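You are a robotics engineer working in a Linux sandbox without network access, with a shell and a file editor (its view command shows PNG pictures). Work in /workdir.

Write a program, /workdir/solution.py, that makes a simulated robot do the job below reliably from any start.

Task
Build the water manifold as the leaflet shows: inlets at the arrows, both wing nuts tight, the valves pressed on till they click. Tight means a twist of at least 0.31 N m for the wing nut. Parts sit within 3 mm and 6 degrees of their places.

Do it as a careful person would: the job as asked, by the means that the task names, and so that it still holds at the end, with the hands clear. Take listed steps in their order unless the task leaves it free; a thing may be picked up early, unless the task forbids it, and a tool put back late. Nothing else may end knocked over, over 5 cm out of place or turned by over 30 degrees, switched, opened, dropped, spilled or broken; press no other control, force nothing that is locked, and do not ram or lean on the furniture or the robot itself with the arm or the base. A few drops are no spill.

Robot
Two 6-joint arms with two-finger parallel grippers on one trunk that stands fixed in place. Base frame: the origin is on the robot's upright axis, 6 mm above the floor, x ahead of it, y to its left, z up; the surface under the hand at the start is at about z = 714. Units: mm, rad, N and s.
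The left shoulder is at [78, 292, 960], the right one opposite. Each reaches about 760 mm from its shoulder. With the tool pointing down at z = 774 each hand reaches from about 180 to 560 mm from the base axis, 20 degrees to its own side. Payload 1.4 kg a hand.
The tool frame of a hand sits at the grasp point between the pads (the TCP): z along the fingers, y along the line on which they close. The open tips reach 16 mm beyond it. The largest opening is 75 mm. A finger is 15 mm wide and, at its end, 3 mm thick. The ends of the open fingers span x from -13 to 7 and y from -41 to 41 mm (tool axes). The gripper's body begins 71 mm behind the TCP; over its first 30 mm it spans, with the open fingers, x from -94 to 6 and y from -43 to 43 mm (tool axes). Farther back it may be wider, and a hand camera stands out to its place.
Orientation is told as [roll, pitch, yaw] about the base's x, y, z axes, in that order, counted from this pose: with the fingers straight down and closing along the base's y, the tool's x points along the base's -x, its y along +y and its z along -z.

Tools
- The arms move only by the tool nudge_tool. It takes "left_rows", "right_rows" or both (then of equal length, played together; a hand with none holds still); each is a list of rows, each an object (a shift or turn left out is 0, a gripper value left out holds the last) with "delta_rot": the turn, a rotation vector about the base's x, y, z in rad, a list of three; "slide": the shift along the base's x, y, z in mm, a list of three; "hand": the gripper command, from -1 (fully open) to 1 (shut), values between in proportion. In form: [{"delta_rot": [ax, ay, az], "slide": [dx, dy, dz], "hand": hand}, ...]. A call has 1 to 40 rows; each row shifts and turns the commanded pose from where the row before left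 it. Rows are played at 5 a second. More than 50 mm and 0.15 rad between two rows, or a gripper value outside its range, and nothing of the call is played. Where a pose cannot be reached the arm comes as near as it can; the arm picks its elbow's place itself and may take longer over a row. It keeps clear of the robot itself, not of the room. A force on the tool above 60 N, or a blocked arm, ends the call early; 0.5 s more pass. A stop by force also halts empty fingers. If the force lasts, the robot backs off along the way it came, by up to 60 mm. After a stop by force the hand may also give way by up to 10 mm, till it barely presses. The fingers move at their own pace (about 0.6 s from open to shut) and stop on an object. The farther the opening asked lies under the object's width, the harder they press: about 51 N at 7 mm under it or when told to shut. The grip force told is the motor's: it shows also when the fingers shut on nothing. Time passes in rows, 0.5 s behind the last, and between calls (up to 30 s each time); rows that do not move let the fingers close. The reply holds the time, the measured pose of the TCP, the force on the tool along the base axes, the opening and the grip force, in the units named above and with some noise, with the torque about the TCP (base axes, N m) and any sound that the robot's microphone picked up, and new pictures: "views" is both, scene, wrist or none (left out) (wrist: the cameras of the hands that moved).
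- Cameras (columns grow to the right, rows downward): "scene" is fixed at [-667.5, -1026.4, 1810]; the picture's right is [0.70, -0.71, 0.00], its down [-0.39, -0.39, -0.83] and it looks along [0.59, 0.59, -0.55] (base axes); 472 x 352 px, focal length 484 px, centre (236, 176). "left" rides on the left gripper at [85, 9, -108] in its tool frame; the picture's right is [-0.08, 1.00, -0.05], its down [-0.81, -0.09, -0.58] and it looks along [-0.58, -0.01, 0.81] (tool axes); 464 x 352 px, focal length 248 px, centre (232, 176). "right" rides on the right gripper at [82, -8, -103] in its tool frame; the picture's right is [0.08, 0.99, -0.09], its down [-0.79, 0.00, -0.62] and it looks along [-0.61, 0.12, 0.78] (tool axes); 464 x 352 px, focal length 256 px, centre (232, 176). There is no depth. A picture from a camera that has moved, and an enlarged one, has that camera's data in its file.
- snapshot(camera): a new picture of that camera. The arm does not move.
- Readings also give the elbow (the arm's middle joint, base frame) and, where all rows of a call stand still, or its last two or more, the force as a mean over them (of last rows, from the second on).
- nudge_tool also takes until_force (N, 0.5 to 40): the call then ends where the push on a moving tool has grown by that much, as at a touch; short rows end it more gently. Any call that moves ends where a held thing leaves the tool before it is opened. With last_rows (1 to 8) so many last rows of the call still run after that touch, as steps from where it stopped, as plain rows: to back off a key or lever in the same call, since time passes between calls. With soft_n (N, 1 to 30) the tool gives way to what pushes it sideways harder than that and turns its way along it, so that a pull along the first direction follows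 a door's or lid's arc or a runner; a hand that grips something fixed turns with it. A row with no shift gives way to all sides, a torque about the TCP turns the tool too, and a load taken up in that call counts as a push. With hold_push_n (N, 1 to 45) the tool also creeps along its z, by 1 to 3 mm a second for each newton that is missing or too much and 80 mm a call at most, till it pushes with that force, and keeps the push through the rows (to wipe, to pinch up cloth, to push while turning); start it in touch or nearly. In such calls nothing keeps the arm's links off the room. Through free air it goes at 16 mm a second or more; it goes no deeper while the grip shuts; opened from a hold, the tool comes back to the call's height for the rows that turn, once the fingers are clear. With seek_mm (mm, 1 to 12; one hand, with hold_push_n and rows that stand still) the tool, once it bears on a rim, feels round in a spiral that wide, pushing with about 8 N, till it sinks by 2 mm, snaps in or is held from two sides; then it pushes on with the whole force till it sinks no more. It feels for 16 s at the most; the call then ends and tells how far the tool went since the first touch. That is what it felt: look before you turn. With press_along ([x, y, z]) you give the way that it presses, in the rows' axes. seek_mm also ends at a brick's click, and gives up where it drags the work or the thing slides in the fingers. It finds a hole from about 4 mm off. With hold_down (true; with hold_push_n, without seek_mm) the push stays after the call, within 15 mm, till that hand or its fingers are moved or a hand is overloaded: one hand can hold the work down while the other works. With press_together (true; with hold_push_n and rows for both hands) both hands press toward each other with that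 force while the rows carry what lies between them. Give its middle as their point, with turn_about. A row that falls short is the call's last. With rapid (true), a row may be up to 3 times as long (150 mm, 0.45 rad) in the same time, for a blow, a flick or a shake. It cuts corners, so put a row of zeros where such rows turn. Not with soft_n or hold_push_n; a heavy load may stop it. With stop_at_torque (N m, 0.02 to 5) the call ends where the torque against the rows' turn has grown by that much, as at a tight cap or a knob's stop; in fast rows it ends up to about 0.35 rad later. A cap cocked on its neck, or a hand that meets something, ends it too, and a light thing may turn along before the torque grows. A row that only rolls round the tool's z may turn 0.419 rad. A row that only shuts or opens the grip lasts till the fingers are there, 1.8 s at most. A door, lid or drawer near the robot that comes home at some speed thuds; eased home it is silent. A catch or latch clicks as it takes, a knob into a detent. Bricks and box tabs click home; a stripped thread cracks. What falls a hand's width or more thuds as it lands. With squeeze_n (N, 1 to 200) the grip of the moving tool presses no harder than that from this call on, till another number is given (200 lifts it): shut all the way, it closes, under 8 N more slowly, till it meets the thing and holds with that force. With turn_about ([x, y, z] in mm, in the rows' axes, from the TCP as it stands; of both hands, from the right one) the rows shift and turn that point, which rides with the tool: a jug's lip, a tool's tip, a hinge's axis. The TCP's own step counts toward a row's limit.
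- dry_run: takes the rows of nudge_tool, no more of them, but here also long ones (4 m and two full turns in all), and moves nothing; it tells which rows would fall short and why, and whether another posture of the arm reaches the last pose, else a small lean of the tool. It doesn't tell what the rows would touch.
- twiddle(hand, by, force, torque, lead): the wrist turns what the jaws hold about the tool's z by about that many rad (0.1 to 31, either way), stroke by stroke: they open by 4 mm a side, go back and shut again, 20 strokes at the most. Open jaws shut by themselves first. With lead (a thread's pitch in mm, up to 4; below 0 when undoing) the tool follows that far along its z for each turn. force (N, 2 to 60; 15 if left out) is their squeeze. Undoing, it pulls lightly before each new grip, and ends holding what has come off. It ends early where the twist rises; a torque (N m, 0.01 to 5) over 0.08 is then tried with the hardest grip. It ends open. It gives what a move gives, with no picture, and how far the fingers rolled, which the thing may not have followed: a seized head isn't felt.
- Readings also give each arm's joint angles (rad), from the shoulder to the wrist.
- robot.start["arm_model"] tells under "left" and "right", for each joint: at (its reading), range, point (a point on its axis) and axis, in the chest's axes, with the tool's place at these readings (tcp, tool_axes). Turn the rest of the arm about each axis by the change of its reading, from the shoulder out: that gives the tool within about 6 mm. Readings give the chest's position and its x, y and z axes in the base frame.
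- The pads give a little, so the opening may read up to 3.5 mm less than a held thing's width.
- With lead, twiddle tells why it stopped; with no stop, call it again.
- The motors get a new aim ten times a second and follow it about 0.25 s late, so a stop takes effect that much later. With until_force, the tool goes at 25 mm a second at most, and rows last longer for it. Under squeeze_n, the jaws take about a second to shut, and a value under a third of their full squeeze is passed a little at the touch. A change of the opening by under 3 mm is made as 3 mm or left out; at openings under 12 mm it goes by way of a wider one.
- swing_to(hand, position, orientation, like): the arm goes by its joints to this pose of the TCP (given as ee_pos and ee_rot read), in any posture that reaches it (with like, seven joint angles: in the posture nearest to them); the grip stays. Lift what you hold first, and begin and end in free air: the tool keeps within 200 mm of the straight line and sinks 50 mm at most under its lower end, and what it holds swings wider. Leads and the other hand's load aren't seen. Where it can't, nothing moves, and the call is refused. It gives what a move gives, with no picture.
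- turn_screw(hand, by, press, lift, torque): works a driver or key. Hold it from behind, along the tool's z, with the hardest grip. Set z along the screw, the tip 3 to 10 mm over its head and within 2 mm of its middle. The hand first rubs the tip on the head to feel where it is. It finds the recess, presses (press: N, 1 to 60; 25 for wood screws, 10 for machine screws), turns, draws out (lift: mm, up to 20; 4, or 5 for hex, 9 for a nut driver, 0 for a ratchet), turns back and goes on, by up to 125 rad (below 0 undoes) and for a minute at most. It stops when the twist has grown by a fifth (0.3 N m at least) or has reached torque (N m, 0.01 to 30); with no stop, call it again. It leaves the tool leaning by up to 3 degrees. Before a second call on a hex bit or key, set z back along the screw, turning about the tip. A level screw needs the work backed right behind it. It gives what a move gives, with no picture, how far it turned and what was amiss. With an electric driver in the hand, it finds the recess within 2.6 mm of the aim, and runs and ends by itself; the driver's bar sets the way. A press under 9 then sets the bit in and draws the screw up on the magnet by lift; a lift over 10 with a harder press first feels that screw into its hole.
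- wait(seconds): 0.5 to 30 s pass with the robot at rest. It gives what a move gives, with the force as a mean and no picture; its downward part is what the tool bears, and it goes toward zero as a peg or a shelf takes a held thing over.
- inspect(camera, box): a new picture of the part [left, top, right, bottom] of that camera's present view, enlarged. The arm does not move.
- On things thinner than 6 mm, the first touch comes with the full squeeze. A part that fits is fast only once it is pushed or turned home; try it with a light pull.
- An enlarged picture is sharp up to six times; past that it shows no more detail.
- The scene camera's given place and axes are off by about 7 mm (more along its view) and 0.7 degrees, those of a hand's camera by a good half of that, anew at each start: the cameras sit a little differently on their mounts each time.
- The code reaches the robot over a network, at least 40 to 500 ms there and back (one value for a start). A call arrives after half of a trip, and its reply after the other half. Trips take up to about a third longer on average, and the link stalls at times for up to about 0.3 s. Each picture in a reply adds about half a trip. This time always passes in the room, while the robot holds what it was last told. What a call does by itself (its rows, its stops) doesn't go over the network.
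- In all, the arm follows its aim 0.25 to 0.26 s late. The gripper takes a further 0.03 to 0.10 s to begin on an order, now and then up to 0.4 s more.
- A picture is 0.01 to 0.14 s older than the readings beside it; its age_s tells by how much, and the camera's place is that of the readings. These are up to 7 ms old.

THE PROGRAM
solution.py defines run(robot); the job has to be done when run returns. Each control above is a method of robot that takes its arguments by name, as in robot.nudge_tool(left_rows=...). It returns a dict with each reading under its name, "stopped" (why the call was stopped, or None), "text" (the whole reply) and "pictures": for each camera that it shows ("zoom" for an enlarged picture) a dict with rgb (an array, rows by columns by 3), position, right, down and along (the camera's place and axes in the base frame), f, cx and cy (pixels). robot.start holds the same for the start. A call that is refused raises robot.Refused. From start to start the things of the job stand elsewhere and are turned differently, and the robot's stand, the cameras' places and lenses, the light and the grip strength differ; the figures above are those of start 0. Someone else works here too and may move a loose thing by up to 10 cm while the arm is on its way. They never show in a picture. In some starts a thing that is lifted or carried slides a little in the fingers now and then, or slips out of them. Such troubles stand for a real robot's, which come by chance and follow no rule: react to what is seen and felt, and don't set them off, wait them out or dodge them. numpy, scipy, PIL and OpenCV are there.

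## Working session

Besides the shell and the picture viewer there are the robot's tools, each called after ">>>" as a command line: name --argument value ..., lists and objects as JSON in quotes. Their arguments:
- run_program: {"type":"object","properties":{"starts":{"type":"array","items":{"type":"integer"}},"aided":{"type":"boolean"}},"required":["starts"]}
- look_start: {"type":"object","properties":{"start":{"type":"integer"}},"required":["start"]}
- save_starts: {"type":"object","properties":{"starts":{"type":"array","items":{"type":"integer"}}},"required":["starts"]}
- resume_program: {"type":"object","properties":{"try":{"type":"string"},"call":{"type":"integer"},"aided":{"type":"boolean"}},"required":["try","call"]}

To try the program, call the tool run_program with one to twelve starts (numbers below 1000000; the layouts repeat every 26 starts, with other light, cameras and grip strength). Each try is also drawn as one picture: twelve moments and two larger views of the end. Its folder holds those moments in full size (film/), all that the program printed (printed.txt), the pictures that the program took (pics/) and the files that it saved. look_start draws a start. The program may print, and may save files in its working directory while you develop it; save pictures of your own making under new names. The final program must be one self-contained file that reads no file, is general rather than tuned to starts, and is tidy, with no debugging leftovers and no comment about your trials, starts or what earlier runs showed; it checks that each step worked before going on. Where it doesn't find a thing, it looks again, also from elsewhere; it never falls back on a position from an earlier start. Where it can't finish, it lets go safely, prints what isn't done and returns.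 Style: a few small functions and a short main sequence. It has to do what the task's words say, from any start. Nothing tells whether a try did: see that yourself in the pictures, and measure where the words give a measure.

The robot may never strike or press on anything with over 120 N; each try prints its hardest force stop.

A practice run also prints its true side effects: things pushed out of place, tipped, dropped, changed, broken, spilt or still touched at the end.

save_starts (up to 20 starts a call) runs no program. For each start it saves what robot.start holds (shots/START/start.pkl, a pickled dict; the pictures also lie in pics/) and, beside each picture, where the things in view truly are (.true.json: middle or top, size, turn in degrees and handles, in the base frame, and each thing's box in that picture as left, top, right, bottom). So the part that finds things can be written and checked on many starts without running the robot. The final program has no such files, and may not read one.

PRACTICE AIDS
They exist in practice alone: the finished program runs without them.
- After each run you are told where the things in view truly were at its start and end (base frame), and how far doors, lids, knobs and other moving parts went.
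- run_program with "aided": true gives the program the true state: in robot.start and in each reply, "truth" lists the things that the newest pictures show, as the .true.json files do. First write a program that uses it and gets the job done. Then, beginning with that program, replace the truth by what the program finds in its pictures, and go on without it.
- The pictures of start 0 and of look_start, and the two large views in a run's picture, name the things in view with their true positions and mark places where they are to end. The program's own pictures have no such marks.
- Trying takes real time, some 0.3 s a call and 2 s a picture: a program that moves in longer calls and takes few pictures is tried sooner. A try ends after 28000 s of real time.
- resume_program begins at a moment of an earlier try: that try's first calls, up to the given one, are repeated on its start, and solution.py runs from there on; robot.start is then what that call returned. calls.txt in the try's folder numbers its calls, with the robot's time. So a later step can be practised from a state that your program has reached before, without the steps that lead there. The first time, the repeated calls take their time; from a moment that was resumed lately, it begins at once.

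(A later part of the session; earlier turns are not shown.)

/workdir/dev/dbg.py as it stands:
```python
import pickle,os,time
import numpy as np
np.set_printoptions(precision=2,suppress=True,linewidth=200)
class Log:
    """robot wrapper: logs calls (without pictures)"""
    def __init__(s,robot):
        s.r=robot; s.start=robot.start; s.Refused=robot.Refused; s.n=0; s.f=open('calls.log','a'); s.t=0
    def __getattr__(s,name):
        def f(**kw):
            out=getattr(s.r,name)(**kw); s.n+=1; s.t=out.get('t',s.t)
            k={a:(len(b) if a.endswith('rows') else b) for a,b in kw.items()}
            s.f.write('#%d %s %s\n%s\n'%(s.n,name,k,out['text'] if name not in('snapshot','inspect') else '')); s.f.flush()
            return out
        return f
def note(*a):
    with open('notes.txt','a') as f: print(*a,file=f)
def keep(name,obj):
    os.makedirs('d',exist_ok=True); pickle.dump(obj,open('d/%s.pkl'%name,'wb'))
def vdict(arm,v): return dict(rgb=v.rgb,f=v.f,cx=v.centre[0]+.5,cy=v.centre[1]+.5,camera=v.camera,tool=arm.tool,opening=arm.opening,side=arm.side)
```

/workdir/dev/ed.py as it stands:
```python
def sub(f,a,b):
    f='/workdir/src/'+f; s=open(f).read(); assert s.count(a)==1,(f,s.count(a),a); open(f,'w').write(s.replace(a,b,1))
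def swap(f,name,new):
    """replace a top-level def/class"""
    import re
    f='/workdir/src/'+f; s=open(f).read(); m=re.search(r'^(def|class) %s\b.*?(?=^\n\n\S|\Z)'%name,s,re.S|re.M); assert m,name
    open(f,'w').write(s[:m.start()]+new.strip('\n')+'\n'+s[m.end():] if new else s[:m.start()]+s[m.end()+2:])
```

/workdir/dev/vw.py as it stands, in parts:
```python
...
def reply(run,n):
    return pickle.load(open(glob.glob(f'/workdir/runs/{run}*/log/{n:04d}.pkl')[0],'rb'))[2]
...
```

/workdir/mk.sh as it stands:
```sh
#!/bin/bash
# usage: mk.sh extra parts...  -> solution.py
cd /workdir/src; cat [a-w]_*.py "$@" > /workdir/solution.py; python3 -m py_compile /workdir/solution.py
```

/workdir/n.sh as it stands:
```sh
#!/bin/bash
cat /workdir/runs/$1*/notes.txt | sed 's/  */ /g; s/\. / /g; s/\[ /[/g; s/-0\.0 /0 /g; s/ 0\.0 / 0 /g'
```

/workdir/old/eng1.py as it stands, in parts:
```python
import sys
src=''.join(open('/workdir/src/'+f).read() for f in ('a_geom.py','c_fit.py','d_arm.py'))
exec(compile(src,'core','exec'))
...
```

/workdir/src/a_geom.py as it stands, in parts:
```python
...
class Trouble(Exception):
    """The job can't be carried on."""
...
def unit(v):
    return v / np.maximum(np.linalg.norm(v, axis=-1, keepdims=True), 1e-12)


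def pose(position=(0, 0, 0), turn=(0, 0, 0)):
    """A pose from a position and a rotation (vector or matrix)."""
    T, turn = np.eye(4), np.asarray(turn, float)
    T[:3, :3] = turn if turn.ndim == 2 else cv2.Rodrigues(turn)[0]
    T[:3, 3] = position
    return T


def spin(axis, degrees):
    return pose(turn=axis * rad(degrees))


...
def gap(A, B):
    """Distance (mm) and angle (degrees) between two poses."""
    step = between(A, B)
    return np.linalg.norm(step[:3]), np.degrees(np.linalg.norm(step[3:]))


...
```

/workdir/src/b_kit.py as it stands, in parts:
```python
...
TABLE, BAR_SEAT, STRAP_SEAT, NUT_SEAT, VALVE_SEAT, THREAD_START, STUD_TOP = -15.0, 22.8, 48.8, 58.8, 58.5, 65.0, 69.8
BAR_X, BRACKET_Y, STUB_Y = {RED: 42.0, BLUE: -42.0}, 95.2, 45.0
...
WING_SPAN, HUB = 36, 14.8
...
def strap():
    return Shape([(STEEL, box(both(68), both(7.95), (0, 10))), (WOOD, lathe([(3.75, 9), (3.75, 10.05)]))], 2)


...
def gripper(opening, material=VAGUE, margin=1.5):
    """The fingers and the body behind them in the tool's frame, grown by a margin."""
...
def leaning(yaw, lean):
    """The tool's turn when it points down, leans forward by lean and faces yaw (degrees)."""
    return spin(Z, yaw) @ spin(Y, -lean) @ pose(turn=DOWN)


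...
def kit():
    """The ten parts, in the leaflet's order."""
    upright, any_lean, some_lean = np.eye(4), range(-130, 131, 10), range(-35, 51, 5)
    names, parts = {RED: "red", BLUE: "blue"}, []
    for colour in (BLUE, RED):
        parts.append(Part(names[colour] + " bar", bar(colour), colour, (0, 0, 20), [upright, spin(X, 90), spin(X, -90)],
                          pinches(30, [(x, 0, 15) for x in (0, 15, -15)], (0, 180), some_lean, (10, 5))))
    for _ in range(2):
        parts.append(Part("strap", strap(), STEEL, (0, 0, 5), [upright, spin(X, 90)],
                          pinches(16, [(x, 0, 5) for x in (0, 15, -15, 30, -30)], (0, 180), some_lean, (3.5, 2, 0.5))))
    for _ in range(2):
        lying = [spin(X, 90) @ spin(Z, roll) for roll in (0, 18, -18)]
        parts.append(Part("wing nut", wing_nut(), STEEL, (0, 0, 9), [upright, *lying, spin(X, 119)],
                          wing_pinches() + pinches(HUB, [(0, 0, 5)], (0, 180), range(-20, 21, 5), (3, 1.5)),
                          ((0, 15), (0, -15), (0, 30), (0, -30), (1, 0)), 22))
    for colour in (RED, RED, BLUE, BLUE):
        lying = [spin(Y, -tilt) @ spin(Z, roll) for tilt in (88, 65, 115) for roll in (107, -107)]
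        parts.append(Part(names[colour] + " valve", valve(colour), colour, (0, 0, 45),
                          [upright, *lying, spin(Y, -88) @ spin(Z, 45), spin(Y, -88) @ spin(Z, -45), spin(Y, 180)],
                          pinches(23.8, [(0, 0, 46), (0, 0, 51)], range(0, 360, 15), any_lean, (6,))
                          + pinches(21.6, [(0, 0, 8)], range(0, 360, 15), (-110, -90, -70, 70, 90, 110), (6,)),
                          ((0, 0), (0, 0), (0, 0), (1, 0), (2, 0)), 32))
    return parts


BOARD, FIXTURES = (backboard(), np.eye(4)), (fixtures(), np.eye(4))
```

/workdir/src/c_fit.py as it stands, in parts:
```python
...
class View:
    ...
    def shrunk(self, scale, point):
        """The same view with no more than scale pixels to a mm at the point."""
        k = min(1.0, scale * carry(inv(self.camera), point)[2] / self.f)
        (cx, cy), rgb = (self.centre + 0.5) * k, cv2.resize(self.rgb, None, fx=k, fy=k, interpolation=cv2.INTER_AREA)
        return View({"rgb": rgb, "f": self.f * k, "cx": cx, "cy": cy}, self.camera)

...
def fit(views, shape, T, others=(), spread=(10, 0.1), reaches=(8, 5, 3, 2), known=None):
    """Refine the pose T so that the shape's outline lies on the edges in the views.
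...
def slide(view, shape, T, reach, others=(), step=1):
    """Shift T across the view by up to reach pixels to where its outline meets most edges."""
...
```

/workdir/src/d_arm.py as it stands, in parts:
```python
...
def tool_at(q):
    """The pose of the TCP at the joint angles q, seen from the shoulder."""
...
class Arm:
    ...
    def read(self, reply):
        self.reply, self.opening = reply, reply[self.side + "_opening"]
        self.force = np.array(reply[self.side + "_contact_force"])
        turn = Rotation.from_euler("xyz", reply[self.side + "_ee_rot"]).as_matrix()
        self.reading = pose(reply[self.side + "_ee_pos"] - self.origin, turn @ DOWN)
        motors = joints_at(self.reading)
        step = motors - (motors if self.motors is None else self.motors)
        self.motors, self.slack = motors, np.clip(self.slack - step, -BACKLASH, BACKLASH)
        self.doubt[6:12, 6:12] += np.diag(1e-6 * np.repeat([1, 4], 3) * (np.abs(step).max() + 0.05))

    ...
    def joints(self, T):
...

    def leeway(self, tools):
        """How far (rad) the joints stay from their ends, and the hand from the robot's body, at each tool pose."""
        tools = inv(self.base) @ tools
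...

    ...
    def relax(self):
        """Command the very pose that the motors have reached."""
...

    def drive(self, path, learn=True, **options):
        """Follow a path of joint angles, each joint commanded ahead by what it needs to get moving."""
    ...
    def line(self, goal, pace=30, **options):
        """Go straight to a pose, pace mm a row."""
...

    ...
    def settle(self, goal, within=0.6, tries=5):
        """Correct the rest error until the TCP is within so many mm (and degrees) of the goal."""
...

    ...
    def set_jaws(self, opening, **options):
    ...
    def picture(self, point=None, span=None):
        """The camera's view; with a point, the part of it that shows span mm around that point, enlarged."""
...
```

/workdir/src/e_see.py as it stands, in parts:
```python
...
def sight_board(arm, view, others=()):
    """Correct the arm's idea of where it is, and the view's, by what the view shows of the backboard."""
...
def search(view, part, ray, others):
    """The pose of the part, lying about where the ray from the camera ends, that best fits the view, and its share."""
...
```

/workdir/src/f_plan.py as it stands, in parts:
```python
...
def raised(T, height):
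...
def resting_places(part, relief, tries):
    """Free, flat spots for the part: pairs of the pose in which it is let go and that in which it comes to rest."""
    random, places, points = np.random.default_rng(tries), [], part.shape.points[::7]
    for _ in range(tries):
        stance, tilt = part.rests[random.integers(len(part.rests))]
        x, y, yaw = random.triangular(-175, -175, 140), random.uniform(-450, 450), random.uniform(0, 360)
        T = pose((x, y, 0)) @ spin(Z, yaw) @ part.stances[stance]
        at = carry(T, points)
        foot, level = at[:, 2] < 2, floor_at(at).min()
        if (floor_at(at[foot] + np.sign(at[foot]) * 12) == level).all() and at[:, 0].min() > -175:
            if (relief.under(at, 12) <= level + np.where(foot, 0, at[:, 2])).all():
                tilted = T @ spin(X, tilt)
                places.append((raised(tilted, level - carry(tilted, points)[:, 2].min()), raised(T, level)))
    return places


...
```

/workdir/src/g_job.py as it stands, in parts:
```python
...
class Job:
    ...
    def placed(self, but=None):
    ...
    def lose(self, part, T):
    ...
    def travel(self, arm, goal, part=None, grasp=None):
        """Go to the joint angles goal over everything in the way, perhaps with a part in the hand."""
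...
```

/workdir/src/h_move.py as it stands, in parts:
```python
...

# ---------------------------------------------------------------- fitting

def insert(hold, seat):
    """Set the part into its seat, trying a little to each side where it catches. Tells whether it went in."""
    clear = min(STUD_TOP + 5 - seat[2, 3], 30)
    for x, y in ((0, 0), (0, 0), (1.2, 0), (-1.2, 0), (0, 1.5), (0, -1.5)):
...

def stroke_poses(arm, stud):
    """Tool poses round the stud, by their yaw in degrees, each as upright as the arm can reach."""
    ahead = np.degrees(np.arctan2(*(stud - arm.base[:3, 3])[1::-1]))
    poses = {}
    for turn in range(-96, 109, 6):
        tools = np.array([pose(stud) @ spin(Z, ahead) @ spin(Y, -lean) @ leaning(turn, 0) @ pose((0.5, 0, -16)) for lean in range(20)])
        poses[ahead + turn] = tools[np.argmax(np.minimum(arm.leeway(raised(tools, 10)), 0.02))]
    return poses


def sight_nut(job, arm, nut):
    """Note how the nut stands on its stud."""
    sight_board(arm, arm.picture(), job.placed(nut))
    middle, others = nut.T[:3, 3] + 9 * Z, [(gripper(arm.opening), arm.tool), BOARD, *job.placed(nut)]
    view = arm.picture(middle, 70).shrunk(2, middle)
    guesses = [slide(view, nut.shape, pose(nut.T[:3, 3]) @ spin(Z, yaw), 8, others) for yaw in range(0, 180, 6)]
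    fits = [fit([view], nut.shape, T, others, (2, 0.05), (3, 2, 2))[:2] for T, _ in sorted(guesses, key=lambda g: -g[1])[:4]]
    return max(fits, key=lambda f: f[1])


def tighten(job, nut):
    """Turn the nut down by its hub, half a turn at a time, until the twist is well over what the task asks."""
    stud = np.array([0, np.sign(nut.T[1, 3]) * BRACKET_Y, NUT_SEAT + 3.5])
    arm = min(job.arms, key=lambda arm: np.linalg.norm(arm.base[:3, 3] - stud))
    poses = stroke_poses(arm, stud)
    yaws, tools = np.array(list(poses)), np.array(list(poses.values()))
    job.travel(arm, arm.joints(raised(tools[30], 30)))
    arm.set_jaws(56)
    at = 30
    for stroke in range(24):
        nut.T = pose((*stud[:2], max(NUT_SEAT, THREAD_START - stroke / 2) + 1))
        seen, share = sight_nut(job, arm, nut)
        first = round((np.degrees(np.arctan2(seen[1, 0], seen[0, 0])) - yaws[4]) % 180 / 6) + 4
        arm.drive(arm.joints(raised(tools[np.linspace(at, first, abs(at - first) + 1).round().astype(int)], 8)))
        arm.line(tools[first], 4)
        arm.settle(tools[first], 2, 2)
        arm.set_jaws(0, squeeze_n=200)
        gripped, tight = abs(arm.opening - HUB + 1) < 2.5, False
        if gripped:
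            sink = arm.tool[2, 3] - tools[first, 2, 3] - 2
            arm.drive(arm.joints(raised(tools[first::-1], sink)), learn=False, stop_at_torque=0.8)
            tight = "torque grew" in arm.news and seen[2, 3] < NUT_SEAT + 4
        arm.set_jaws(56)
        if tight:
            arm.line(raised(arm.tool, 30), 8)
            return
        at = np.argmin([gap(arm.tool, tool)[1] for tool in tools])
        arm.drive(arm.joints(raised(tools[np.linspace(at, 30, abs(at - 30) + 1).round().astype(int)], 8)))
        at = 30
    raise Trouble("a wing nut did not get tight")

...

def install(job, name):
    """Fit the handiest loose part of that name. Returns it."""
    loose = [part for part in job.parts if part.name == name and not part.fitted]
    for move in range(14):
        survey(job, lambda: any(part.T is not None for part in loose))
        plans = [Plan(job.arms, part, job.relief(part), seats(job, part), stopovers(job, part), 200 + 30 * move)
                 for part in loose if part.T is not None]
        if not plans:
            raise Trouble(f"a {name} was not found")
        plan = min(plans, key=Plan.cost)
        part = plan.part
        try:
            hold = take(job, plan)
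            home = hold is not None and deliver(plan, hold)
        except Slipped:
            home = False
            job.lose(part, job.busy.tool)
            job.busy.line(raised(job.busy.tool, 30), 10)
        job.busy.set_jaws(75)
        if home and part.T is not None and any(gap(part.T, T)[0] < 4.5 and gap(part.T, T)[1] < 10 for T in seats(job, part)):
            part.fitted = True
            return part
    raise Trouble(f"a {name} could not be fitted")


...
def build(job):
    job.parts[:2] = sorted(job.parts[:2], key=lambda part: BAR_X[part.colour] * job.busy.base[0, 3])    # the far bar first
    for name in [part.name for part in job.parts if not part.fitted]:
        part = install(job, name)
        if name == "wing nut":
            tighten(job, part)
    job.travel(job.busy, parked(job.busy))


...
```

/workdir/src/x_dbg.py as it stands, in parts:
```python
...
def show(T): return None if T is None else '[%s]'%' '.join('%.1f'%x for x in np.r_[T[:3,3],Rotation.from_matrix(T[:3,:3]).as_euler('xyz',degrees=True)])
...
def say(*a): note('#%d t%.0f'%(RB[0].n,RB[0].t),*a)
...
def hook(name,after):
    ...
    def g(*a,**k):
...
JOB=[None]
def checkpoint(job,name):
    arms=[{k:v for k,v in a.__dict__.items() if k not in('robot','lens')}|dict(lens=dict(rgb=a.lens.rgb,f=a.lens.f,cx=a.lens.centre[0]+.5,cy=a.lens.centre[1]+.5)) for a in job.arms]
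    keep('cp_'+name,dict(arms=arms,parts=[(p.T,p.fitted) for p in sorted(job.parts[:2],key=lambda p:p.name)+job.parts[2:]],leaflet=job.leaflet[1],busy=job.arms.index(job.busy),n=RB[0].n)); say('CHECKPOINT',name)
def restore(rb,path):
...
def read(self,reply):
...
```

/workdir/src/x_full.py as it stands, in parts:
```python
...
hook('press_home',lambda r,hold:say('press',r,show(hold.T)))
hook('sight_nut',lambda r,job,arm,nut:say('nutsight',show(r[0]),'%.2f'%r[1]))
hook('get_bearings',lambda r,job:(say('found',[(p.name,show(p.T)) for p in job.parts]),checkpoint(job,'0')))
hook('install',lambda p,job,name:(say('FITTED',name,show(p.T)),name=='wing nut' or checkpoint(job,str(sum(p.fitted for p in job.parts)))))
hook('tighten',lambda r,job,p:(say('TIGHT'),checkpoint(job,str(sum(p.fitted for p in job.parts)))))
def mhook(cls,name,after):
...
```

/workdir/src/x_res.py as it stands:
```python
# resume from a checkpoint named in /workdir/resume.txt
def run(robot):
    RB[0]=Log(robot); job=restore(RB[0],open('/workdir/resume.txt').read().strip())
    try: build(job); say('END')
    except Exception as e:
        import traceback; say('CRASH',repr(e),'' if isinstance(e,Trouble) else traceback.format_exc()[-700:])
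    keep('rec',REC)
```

```bash
cd /workdir; awk '/^#(365|366|367|382) /{p=1} /^#(368|383) /{p=0} p' runs/035_start0/calls.log | grep -v "^left\|^chest" | cut -c1-260; grep -h "out of reach" runs/0[2-3]*/notes.txt | sed 's/.*(row [0-9]*: //; s/; short.*//' | sort | uniq -c
```

```text
#365 nudge_tool {'right_rows': 30, 'stop_at_torque': 0.8}
t: 637.5
right_ee_pos: [412.3, -125.6, 805.3]
right_ee_rot: [-0.004, -0.016, -1.173]
right_contact_force: [2.5, 2.9, -0.9]
right_ft_torque: [-0.24, -0.12, 0.12]
right_opening: 13.3
right_gripper_force: 51.3
right_joint angles: [0.354, 0.632, 0.0, 1.707, 0.808, 1.587, 1.525]
right_elbow: [225.0, -238.8, 1173.0]
right joints allow a turn about the tool's z of: [0.349, -3.665]
#366 nudge_tool {'right_rows': 1}
t: 638.9
right_ee_pos: [411.7, -125.5, 804.9]
right_ee_rot: [-0.007, -0.016, -1.184]
right_contact_force: [-0.3, -0.2, -0.1]
right_mean force: [-0.22, 0.12, 0.36]
right_ft_torque: [0.0, 0.04, -0.03]
right_opening: 55.6
right_gripper_force: 0.1
right_joint angles: [0.356, 0.63, 0.0, 1.71, 0.806, 1.587, 1.538]
right_elbow: [225.0, -238.8, 1173.0]
right hand out of reach, approached as far as the arm can: row 1 (row 1: the arm can't take that pose from this posture; short by 0.0 mm and 0.052 rad)
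right joints allow a turn about the tool's z of: [0.349, -3.665]
#367 swing_to {'hand': 'right', 'position': [411.7, -125.5, 804.9], 'orientation': [-0.007, -0.016, -1.184], 'like': [0.356, 0.63, 0.0, 1.71, 0.806, 1.587, 1.538]}
t: 639.7
right_ee_pos: [411.5, -125.1, 804.9]
right_ee_rot: [-0.005, -0.016, -1.183]
right_contact_force: [0.1, 0.0, 0.1]
right_ft_torque: [0.04, 0.0, 0.02]
right_opening: 55.6
right_gripper_force: 0.0
right_joint angles: [0.356, 0.63, 0.0, 1.71, 0.806, 1.587, 1.539]
right_elbow: [225.0, -238.8, 1173.0]
#382 nudge_tool {'right_rows': 30, 'stop_at_torque': 0.8}
t: 678.4
right_ee_pos: [412.1, -124.9, 804.8]
right_ee_rot: [0.016, -0.049, -0.951]
right_contact_force: [7.2, 1.8, -0.3]
right_ft_torque: [-0.43, 0.63, 2.39]
right_opening: 17.5
right_gripper_force: 50.8
right_joint angles: [0.372, 0.637, 0.0, 1.691, 0.785, 1.614, 1.323]
right_elbow: [225.0, -236.1, 1171.8]
right joints allow a turn about the tool's z of: [0.349, -3.84]
     12 joint 4 at its end (1 is at the shoulder)
      2 the arm can't take that pose from this posture
     23 the arm would meet the robot's body
```

```bash
cd /workdir/dev && cat > e1.py <<'EOF'
from ed import *
swap('h_move.py','stroke_poses','''
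def swing(arm, hub, start, end):
    """Joint angles that swing the fingertips round the pose hub, from one yaw to another, as upright as the arm can."""
    path = []
    for yaw in np.linspace(start, end, int(abs(end - start) / 6) + 2)[1:]:
        tools = np.array([hub @ spin(Y, -lean) @ leaning(yaw, 0) @ pose((0.5, 0, -16)) for lean in range(20)])
        path.append(arm.joints(tools[np.argmax(np.minimum(arm.leeway(raised(tools, 10)), 0.02))]))
    return path
''')
swap('h_move.py','sight_nut','''
def sight_nut(job, arm, nut):
    """Note how high the nut stands on its stud, and how it is turned."""
    sight_board(arm, arm.picture(), job.placed(nut))
    foot, others = nut.T[:3, 3], [(gripper(arm.opening), arm.tool), BOARD, *job.placed(nut)]
    view = arm.picture(foot + 9 * Z, 70).shrunk(2, foot)
    guesses = [slide(view, nut.shape, pose(foot) @ spin(Z, yaw), 8, others) for yaw in range(0, 180, 6)]
    fits = [fit([view], nut.shape, T, others, (2, 0.05), (3, 2, 2))[:2] for T, _ in sorted(guesses, key=lambda g: -g[1])[:4]]
    seen = max(fits, key=lambda f: f[1])[0]
    nut.T = pose((*foot[:2], np.clip(seen[2, 3], NUT_SEAT, THREAD_START + 2))) @ spin(Z, heading(seen[:3, 0]))


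def stroke(arm, hub, yaw, twist):
    """Grip the nut's hub at that yaw and turn it on, in short steps once it drags. Returns the yaw and twist reached."""
    arm.drive(swing(arm, raised(hub, 8), 90, yaw))
    start = arm.base @ tool_at(swing(arm, hub, yaw, yaw)[0])
    arm.line(start, 4)
    arm.settle(start, 2, 2)
    arm.set_jaws(0, squeeze_n=200)
    if abs(arm.opening - HUB + 1) > 3:
        return yaw, None
    hub = raised(hub, arm.tool[2, 3] - start[2, 3] - 1.5)
    while yaw > -90 and twist < TWIST:
        end = max(yaw - (45 if twist < 0.22 else 12), -90)
        arm.drive(swing(arm, hub, yaw, end), learn=False)
        yaw, twist = end, max(arm.torque[2], min(twist, 0.3))
    return yaw, twist
''')
swap('h_move.py','tighten','''
def tighten(job, nut):
    """Turn the nut down, half a turn at a time, until it is tight on the strap. Tells whether it stayed on its stud."""
    nut.T = pose((0, np.sign(nut.T[1, 3]) * BRACKET_Y, THREAD_START + 1))
    middle = np.r_[nut.T[:2, 3], NUT_SEAT + 3.5]
    arm = min(job.arms, key=lambda arm: np.linalg.norm(arm.base[:3, 3] - middle))
    hub, twist, misses = pose(middle) @ spin(Z, heading(middle - arm.base[:3, 3])), 0, 0
    job.travel(arm, swing(arm, raised(hub, 30), 90, 90)[0])
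    arm.set_jaws(56)
    for _ in range(30):
        sight_nut(job, arm, nut)
        yaw, felt = stroke(arm, hub, (heading(nut.T[:3, 0] @ hub[:3, :3]) + 72) % 180 - 72, twist)
        twist, misses = (twist, misses + 1) if felt is None else (felt, 0)
        arm.relax()
        arm.set_jaws(56)
        if twist >= TWIST or misses == 3:
            arm.line(raised(arm.tool, 30), 8)
            if not misses and nut.T[2, 3] > NUT_SEAT + 4:
                raise Trouble("a wing nut jams above its strap")
            return not misses
        arm.drive(swing(arm, raised(hub, 8), yaw, 90))
    raise Trouble("a wing nut does not get tight")
''')
sub('h_move.py','''            part.fitted = True
            return part
''','''            part.fitted = name != "wing nut" or tighten(job, part)
            if part.fitted:
                return
            job.lose(part, part.T)
''')
sub('h_move.py','Fit the handiest loose part of that name. Returns it.','Fit the handiest loose part of that name.')
sub('h_move.py','''        part = install(job, name)
        if name == "wing nut":
            tighten(job, part)
''','''        install(job, name)
''')
sub('h_move.py','''# ---------------------------------------------------------------- fitting
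''','''# ---------------------------------------------------------------- fitting

TWIST = 0.7    # N m as the wrist reads it: the 0.31 asked for, the joint's friction and a good margin

''')
sub('a_geom.py','''def pose(position''','''def heading(v):
    return np.degrees(np.arctan2(v[1], v[0]))


def pose(position''')
sub('d_arm.py','''        self.force = np.array(reply[self.side + "_contact_force"])
''','''        self.force, self.torque = (np.array(reply[self.side + key]) for key in ("_contact_force", "_ft_torque"))
''')
sub('b_kit.py','((0, 15), (0, -15), (0, 30), (0, -30), (1, 0))','((0, 15), (0, -15), (0, 30), (0, -30), (0, 22), (0, -22), (1, 0), (2, 0), (3, 0))')
sub('f_plan.py','tilted = T @ spin(X, tilt)','tilted = T @ spin(unit(X + random.choice((0, 0, 0.3, -0.3)) * Y), tilt)')
sub('x_full.py',"say('nutsight',show(r[0]),'%.2f'%r[1]))","0)\nhook('stroke',lambda r,arm,hub,yaw,tw:say('stroke %.0f>%.0f'%(yaw,r[0]),r[1],arm.opening,'z %.1f'%[p for p in JOB[0].parts if p.name=='wing nut' and p.T is not None and gap(p.T,hub)[0]<20][0].T[2,3]))")
sub('x_full.py','''hook('install',lambda p,job,name:(say('FITTED',name,show(p.T)),name=='wing nut' or checkpoint(job,str(sum(p.fitted for p in job.parts)))))
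hook('tighten',lambda r,job,p:(say('TIGHT'),checkpoint(job,str(sum(p.fitted for p in job.parts)))))''','''hook('install',lambda p,job,name:(say('FITTED',name),checkpoint(job,str(sum(p.fitted for p in job.parts)))))''')
sub('x_dbg.py',"; say('CHECKPOINT',name)","")
EOF
python3 e1.py; cd ..; echo /workdir/runs/035_start0/d/cp_5.pkl > resume.txt; ./mk.sh x_dbg.py x_full.py x_res.py; sed -n '193,196p;393,395p' runs/035_start0/calls.txt | cut -c1-100
```

```text
193 307.1 s nudge_tool
194 308.3 s nudge_tool
195 309.3 s nudge_tool
196 310.2 s nudge_tool
393 700.7 s nudge_tool
394 702.3 s nudge_tool
395 703.9 s nudge_tool
```

>>> resume_program --try "035_start0" --call 394

```text
start 0: the program ran to its end; ended at 1590 s after 556 calls; force stops 0; side effects: none; picture: runs/036_start0/film.png
truly, at the start (base frame, mm): red manifold bar middle [402.0, 173.0, 752.0], turned -178.0 degrees; blue manifold bar middle [415.0, -237.0, 752.0], turned -178.0 degrees; clamp strap middle [426.0, 224.0, 742.0], turned 89.0 degrees; clamp strap middle [455.0, -297.0, 742.0], turned 93.0 degrees; wing nut middle [288.0, 261.0, 736.0], turned -115.0 degrees; wing nut middle [318.0, -321.0, 736.0], turned -37.0 degrees; red valve middle [340.0, 351.0, 724.0], turned -89.0 degrees; red valve middle [457.0, 287.0, 739.0], turned 144.0 degrees; blue valve middle [472.0, -338.0, 756.0], turned -80.0 degrees; blue valve middle [583.0, -347.0, 724.0], turned -16.0 degrees; manifold backboard middle [409.0, -32.0, 763.0], turned -88.0 degrees; manifold job board middle [409.0, -32.0, 726.0], turned -88.0 degrees; work light middle [158.0, -712.0, 882.0], turned -42.0 degrees
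truly, at the end (base frame, mm): red manifold bar middle [451.0, -21.0, 775.0], turned -88.0 degrees; blue manifold bar middle [367.0, -24.0, 775.0], turned -88.0 degrees; clamp strap middle [407.0, 64.0, 782.0], turned 92.0 degrees; clamp strap middle [412.0, -126.0, 782.0], turned 91.0 degrees; wing nut middle [406.0, 64.0, 797.0], turned -132.0 degrees; wing nut middle [412.0, -126.0, 797.0], turned 159.0 degrees; red valve middle [445.0, 16.0, 813.0], turned -89.0 degrees; red valve middle [448.0, -74.0, 813.0], turned -89.0 degrees; blue valve middle [364.0, -77.0, 813.0], turned -88.0 degrees; blue valve middle [361.0, 13.0, 813.0], turned -89.0 degrees; work light battery release button middle [15.0, -784.0, 1029.0], slid to -0.0 (shut 0.0, open 3.0)
truly, parts that move: work light battery release button slides from 0 (shut) to 3 (open) mm: -0 at the start, -0 to -0 on the way, -0 at the end
```

```bash
cd /workdir; ./n.sh 036_start0 | grep -v " sight\|dest\|refit.*d \[" | cut -c1-150 | head -90
```

```text
#394 t0 plan wing nut [-104.6 293.9 7.3 87.5 7.3 -118.0] 7.45
#407 t727 take wing nut ('left', '[-2.0 7.5 10.4 172.4 -89.9 -67.5]', 36.0, 34.6, '[-112.6 295.2 61.6 179.9 -5.0 153.4]')
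#414 t734 lower [1.9 -0.5 1.0 0 -0.4 0.1] [-3 -1.9 2.2]
#420 t739 plan wing nut [46.8 417.8 -7.4 92.2 17.1 -82.4] 5.75
#432 t758 take wing nut ('left', '[-3.4 10.6 14.4 180.0 -74.1 -72.7]', 36.0, 34.6, '[33.0 419.3 44.7 179.8 20.3 -172.4]')
#439 t768 lower [-0.1 0 1.5 0.4 -0.1 -0.2] [-0.9 -2.4 1.8]
#445 t773 plan wing nut [44.7 441.1 -15.0 0.3 -0.1 23.9] 0.00
#456 t793 take wing nut ('left', '[-0.7 0 18.3 179.9 -0.1 180.0]', 14.8, 14.0, '[42.9 439.6 45.7 -179.6 1.4 -156.1]')
#472 t813 wiggle [-0.3 96.6 64.5 0.3 0.4 0.1]
#473 t814 lower [1.2 -0.1 0.3 0 -0.1 0.0] [4.9 -2.7 1.4]
#473 t814 insert True [1.2 -0.1 0.3 0 -0.1 0.0]
#490 t838 stroke 37>-90 0.11 14.3 z 66.3
#504 t862 stroke 87>-90 0.11 14.0 z 65.9
#517 t886 stroke 95>-90 0.11 14.0 z 65.5
#530 t910 stroke 89>-90 0.11 14.0 z 64.8
#542 t932 stroke 90>-90 0.11 14.0 z 64.5
#557 t958 stroke 91>-90 0.11 14.0 z 63.9
#570 t982 stroke 90>-90 0.14 14.0 z 63.4
#583 t1005 stroke 91>-90 0.14 14.0 z 63.2
#596 t1028 stroke 90>-90 0.14 14.0 z 62.7
#609 t1052 stroke 90>-90 0.14 14.0 z 62.3
#624 t1077 stroke 91>-90 0.14 14.0 z 61.9
#639 t1103 stroke 91>-90 0.14 14.0 z 61.6
#654 t1129 stroke 90>-90 0.63 14.0 z 61.2
#666 t1147 stroke 96>60 0.7 13.3 z 60.6
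#669 t1151 FITTED wing nut
#669 t1151 plan red valve [-30.1 387.3 -4.1 88.6 17.4 -97.9] 7.25
#669 t1151 plan red valve [40.8 295.3 12.4 90.6 11.0 133.9] 7.41
#678 t1169 take red valve ('left', '[-3.7 13.8 10.3 -33.3 -89.4 138.2]', 21.6, 21.0, '[-32.6 388.5 52.2 176.2 -1.5 172.7]')
#685 t1177 lower [-3.9 2.6 0.8 0.8 1.1 -0.1] [-4.4 2.2 8.1]
#691 t1182 plan red valve [-84.0 242.9 10.7 87.4 18.0 -178.8] 4.23
#691 t1182 plan red valve [40.8 295.3 12.4 90.6 11.0 133.9] 7.41
#702 t1209 take red valve ('left', '[-4.8 8.4 52.6 -179.6 50.0 119.8]', 23.8, 23.4, '[-82.5 295.8 65.2 164.2 -36.7 -77.9]')
#710 t1224 lower [3.1 -0.4 1.6 -0.3 -0.5 0.2] [-0.6 1.2 2.2]
#716 t1228 plan red valve [5.1 216.2 0.1 0.3 0.3 -23.7] 0.00
#716 t1228 plan red valve [40.8 295.3 12.4 90.6 11.0 133.9] 7.41
#727 t1253 take red valve ('left', '[-2.8 -2.8 56.3 -179.6 -0.3 -135.3]', 23.8, 22.8, '[5.7 214.7 100.9 179.5 0.5 -158.5]')
#743 t1277 wiggle [40.6 47.2 58.3 -0.4 -0.3 -180.0]
#744 t1278 lower [-0.1 0.9 0.3 0.2 0.1 0.0] [-0.8 1.6 4.6]
#744 t1278 insert True [-0.1 0.9 0.3 0.2 0.1 0.0]
#747 t1283 bear -24 [-3.6 0.4 -6.4 0.2 0.9 -0.1] [2.2 -1.4 25.3] 22.8
#748 t1285 bear -32 [-5.2 1.5 -12.9 0.6 1.6 -0.4] [-1.3 -0.1 29.5] 22.8
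#749 t1286 TEXT heard: snap []
#749 t1286 bear -40 [-5.6 1.1 -15.5 0.6 1.9 -0.4] [-0.9 1.3 36.5] 22.8
#750 t1290 press True [40.4 45.0 57.7 -0.1 -0.3 179.6]
#756 t1295 FITTED red valve
#756 t1295 plan red valve [40.8 295.3 12.4 90.6 11.0 133.9] 7.65
#770 t1320 take red valve ('left', '[-6.0 10.5 49.7 -0.3 79.9 -60.2]', 23.8, 23.1, '[78.5 328.9 63.4 166.5 10.2 -138.0]')
#777 t1327 lower [-2.8 -0.8 2.0 -0.3 0.5 0.3] [-3.7 1 4.3]
#783 t1332 plan red valve [-82.0 239.7 10.9 88.5 17.9 -178.1] 4.50
#792 t1348 take red valve ('left', '[-4.2 7.3 51.7 -179.9 50.3 119.8]', 23.8, 23.1, '[-84.0 289.9 63.9 164.3 -36.5 -77.9]')
#800 t1360 lower [2.8 -0.1 1.7 -0.2 -0.6 0.3] [-2.7 2.1 3.6]
#806 t1364 plan red valve [6.2 203.1 0.1 -0.6 -0.3 75.2] 0.24
#817 t1387 take red valve ('left', '[4.3 -1.2 54.0 180.0 20.1 -15.2]', 23.8, 23.1, '[6.7 208.5 98.8 -179.9 19.8 58.9]')
#832 t1405 lower [0.3 1.3 0 0.3 -0.1 0.0] [1 0 4.1]
#832 t1405 insert True [0.3 1.3 0 0.3 -0.1 0.0]
#835 t1409 bear -24 [-4.8 0.9 -8.4 0.6 1.3 -0.3] [0.9 -0.5 24.5] 23.1
#836 t1411 bear -32 [-6.6 2.6 -15.4 1.2 1.9 -0.3] [-1.7 1.9 29.8] 23.1
#837 t1412 TEXT heard: snap []
#837 t1412 bear -40 [-7.6 2.9 -18.5 1.3 2.2 -0.4] [3.2 -4.6 37.6] 23.1
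#838 t1416 press True [40.9 -44.0 56.3 -0.3 0.1 179.9]
#844 t1421 FITTED red valve
#844 t1421 plan blue valve [58.7 -309.6 0.1 0.4 -0.1 -172.6] 0.00
#844 t1421 plan blue valve [174.2 -297.3 -4.1 -88.5 17.5 170.2] 5.35
#856 t1448 take blue valve ('right', '[0.5 -0.5 53.8 179.9 -0.1 -45.0]', 23.8, 22.8, '[53.3 -306.4 97.4 -178.8 -0.9 142.3]')
#871 t1463 lower [0.1 0.1 0.9 0 0 0.1] [-0.6 0.9 3.8]
#871 t1463 insert True [0.1 0.1 0.9 0 0 0.1]
#874 t1468 bear -24 [-2.5 -1.5 -4.2 -0.5 0.5 0.1] [-0.5 -0.6 26.1] 22.8
#875 t1469 bear -32 [-3.8 -2.4 -8.3 -0.8 1.0 0.1] [0.8 -0.8 32.6] 22.8
#876 t1471 TEXT heard: snap []
#876 t1471 bear -40 [-3.8 -2.9 -10.1 -1.0 1.0 0.1] [-0.3 -0.2 40.2] 22.8
#877 t1474 press True [-42.1 -45.3 57.4 0.3 0.1 -179.8]
#883 t1479 FITTED blue valve
#883 t1479 plan blue valve [174.2 -297.3 -4.1 -88.5 17.5 170.2] 5.35
#894 t1499 take blue valve ('right', '[-1.5 -5.7 55.0 179.4 -59.9 76.1]', 23.8, 23.1, '[155.1 -351.7 46.8 -177.9 27.7 -99.8]')
#903 t1516 lower [0.9 0.9 3.1 0.1 -0.2 0.1] [-3.3 3.9 4.5]
#909 t1521 plan blue valve [39.6 -445.4 -14.9 -0.1 -0.4 -38.0] 0.00
#920 t1540 take blue valve ('right', '[0.8 -0.8 56.8 179.8 -9.8 135.0]', 23.8, 22.8, '[40.6 -445.7 89.7 179.8 -9.7 96.8]')
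#936 t1565 wiggle [-42.3 47.8 66.8 -0.7 -0.3 180.0]
#938 t1568 lower [1.1 -0.5 1.4 0 -0.3 -0.2] [-0.2 1.6 5.7]
#938 t1568 insert True [1.1 -0.5 1.4 0 -0.3 -0.2]
#941 t1573 bear -24 [-4.0 0.1 -4.5 -0.2 0.9 0.1] [-0.2 -0.2 25.7] 22.8
#942 t1574 TEXT heard: snap []
#942 t1574 bear -32 [-5.1 -0.7 -10.7 -0.6 1.4 0.1] [0.1 0.2 31.2] 22.8
#943 t1577 press True [-43.6 45.4 57.9 -0.3 -0.2 179.9]
#949 t1582 FITTED blue valve
#950 t1590 END
```

View /workdir/runs/036_start0/film.png

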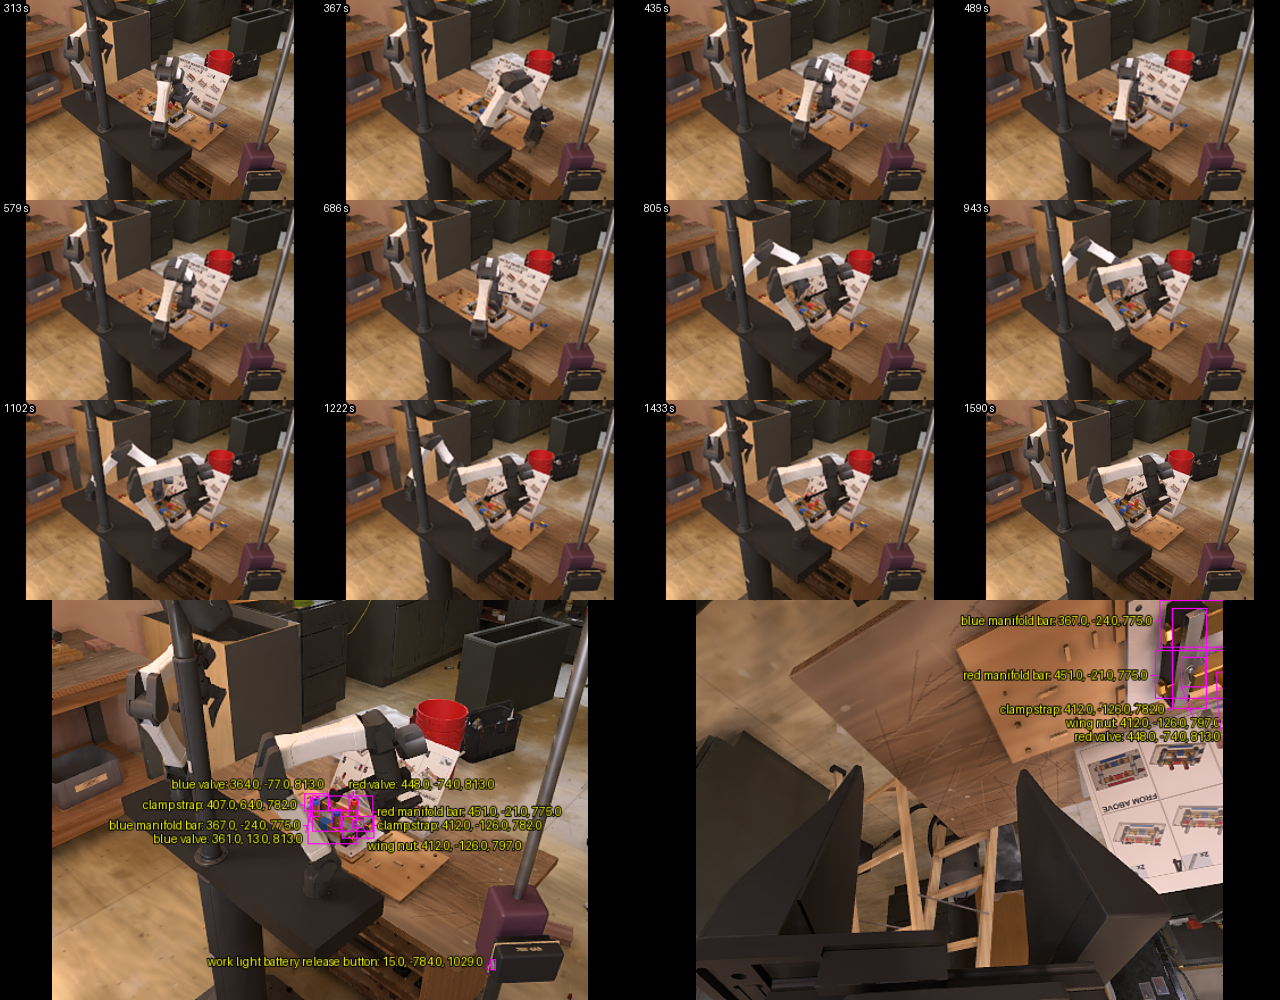

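```bash
cd /workdir; ./mk.sh x_dbg.py x_full.py; cat > s.py <<'EOF'
import sys,glob,re,collections
# s.py 037 -> one line per start
for d in sorted(glob.glob('/workdir/runs/%s*'%sys.argv[1]),key=lambda d:int(d.split('start')[1])):
    L=open(d+'/notes.txt').read().split('\n'); L=[l for l in L if l]
    c=lambda p:[l.split()[0][1:] for l in L if re.search(p,l)]
    end=[l for l in L if 'CRASH' in l or ' END' in l]
    out=[d.split('/')[-1],'fit %d'%len(c('FITTED')),'takes %d'%len(c(r"take .*\('"))]
    for n,p in(('notake',r'take .*None'),('norefit','refit.* None d'),('reach','out of reach'),('stop','TEXT.*(stopped|blocked)'),('heard','heard: (?!snap \[)'),('noins','insert False'),('nopress','press False'),('miss','stroke.*None'),('slip','left the tool|SLIP')):
        x=c(p)
        if x: out.append('%s:%s'%(n,','.join(x[:5])+('+%d'%(len(x)-5) if len(x)>5 else '')))
    print(*out,'|',end[0][:110] if end else 'NO END')
EOF
```

```text
(no output)
```

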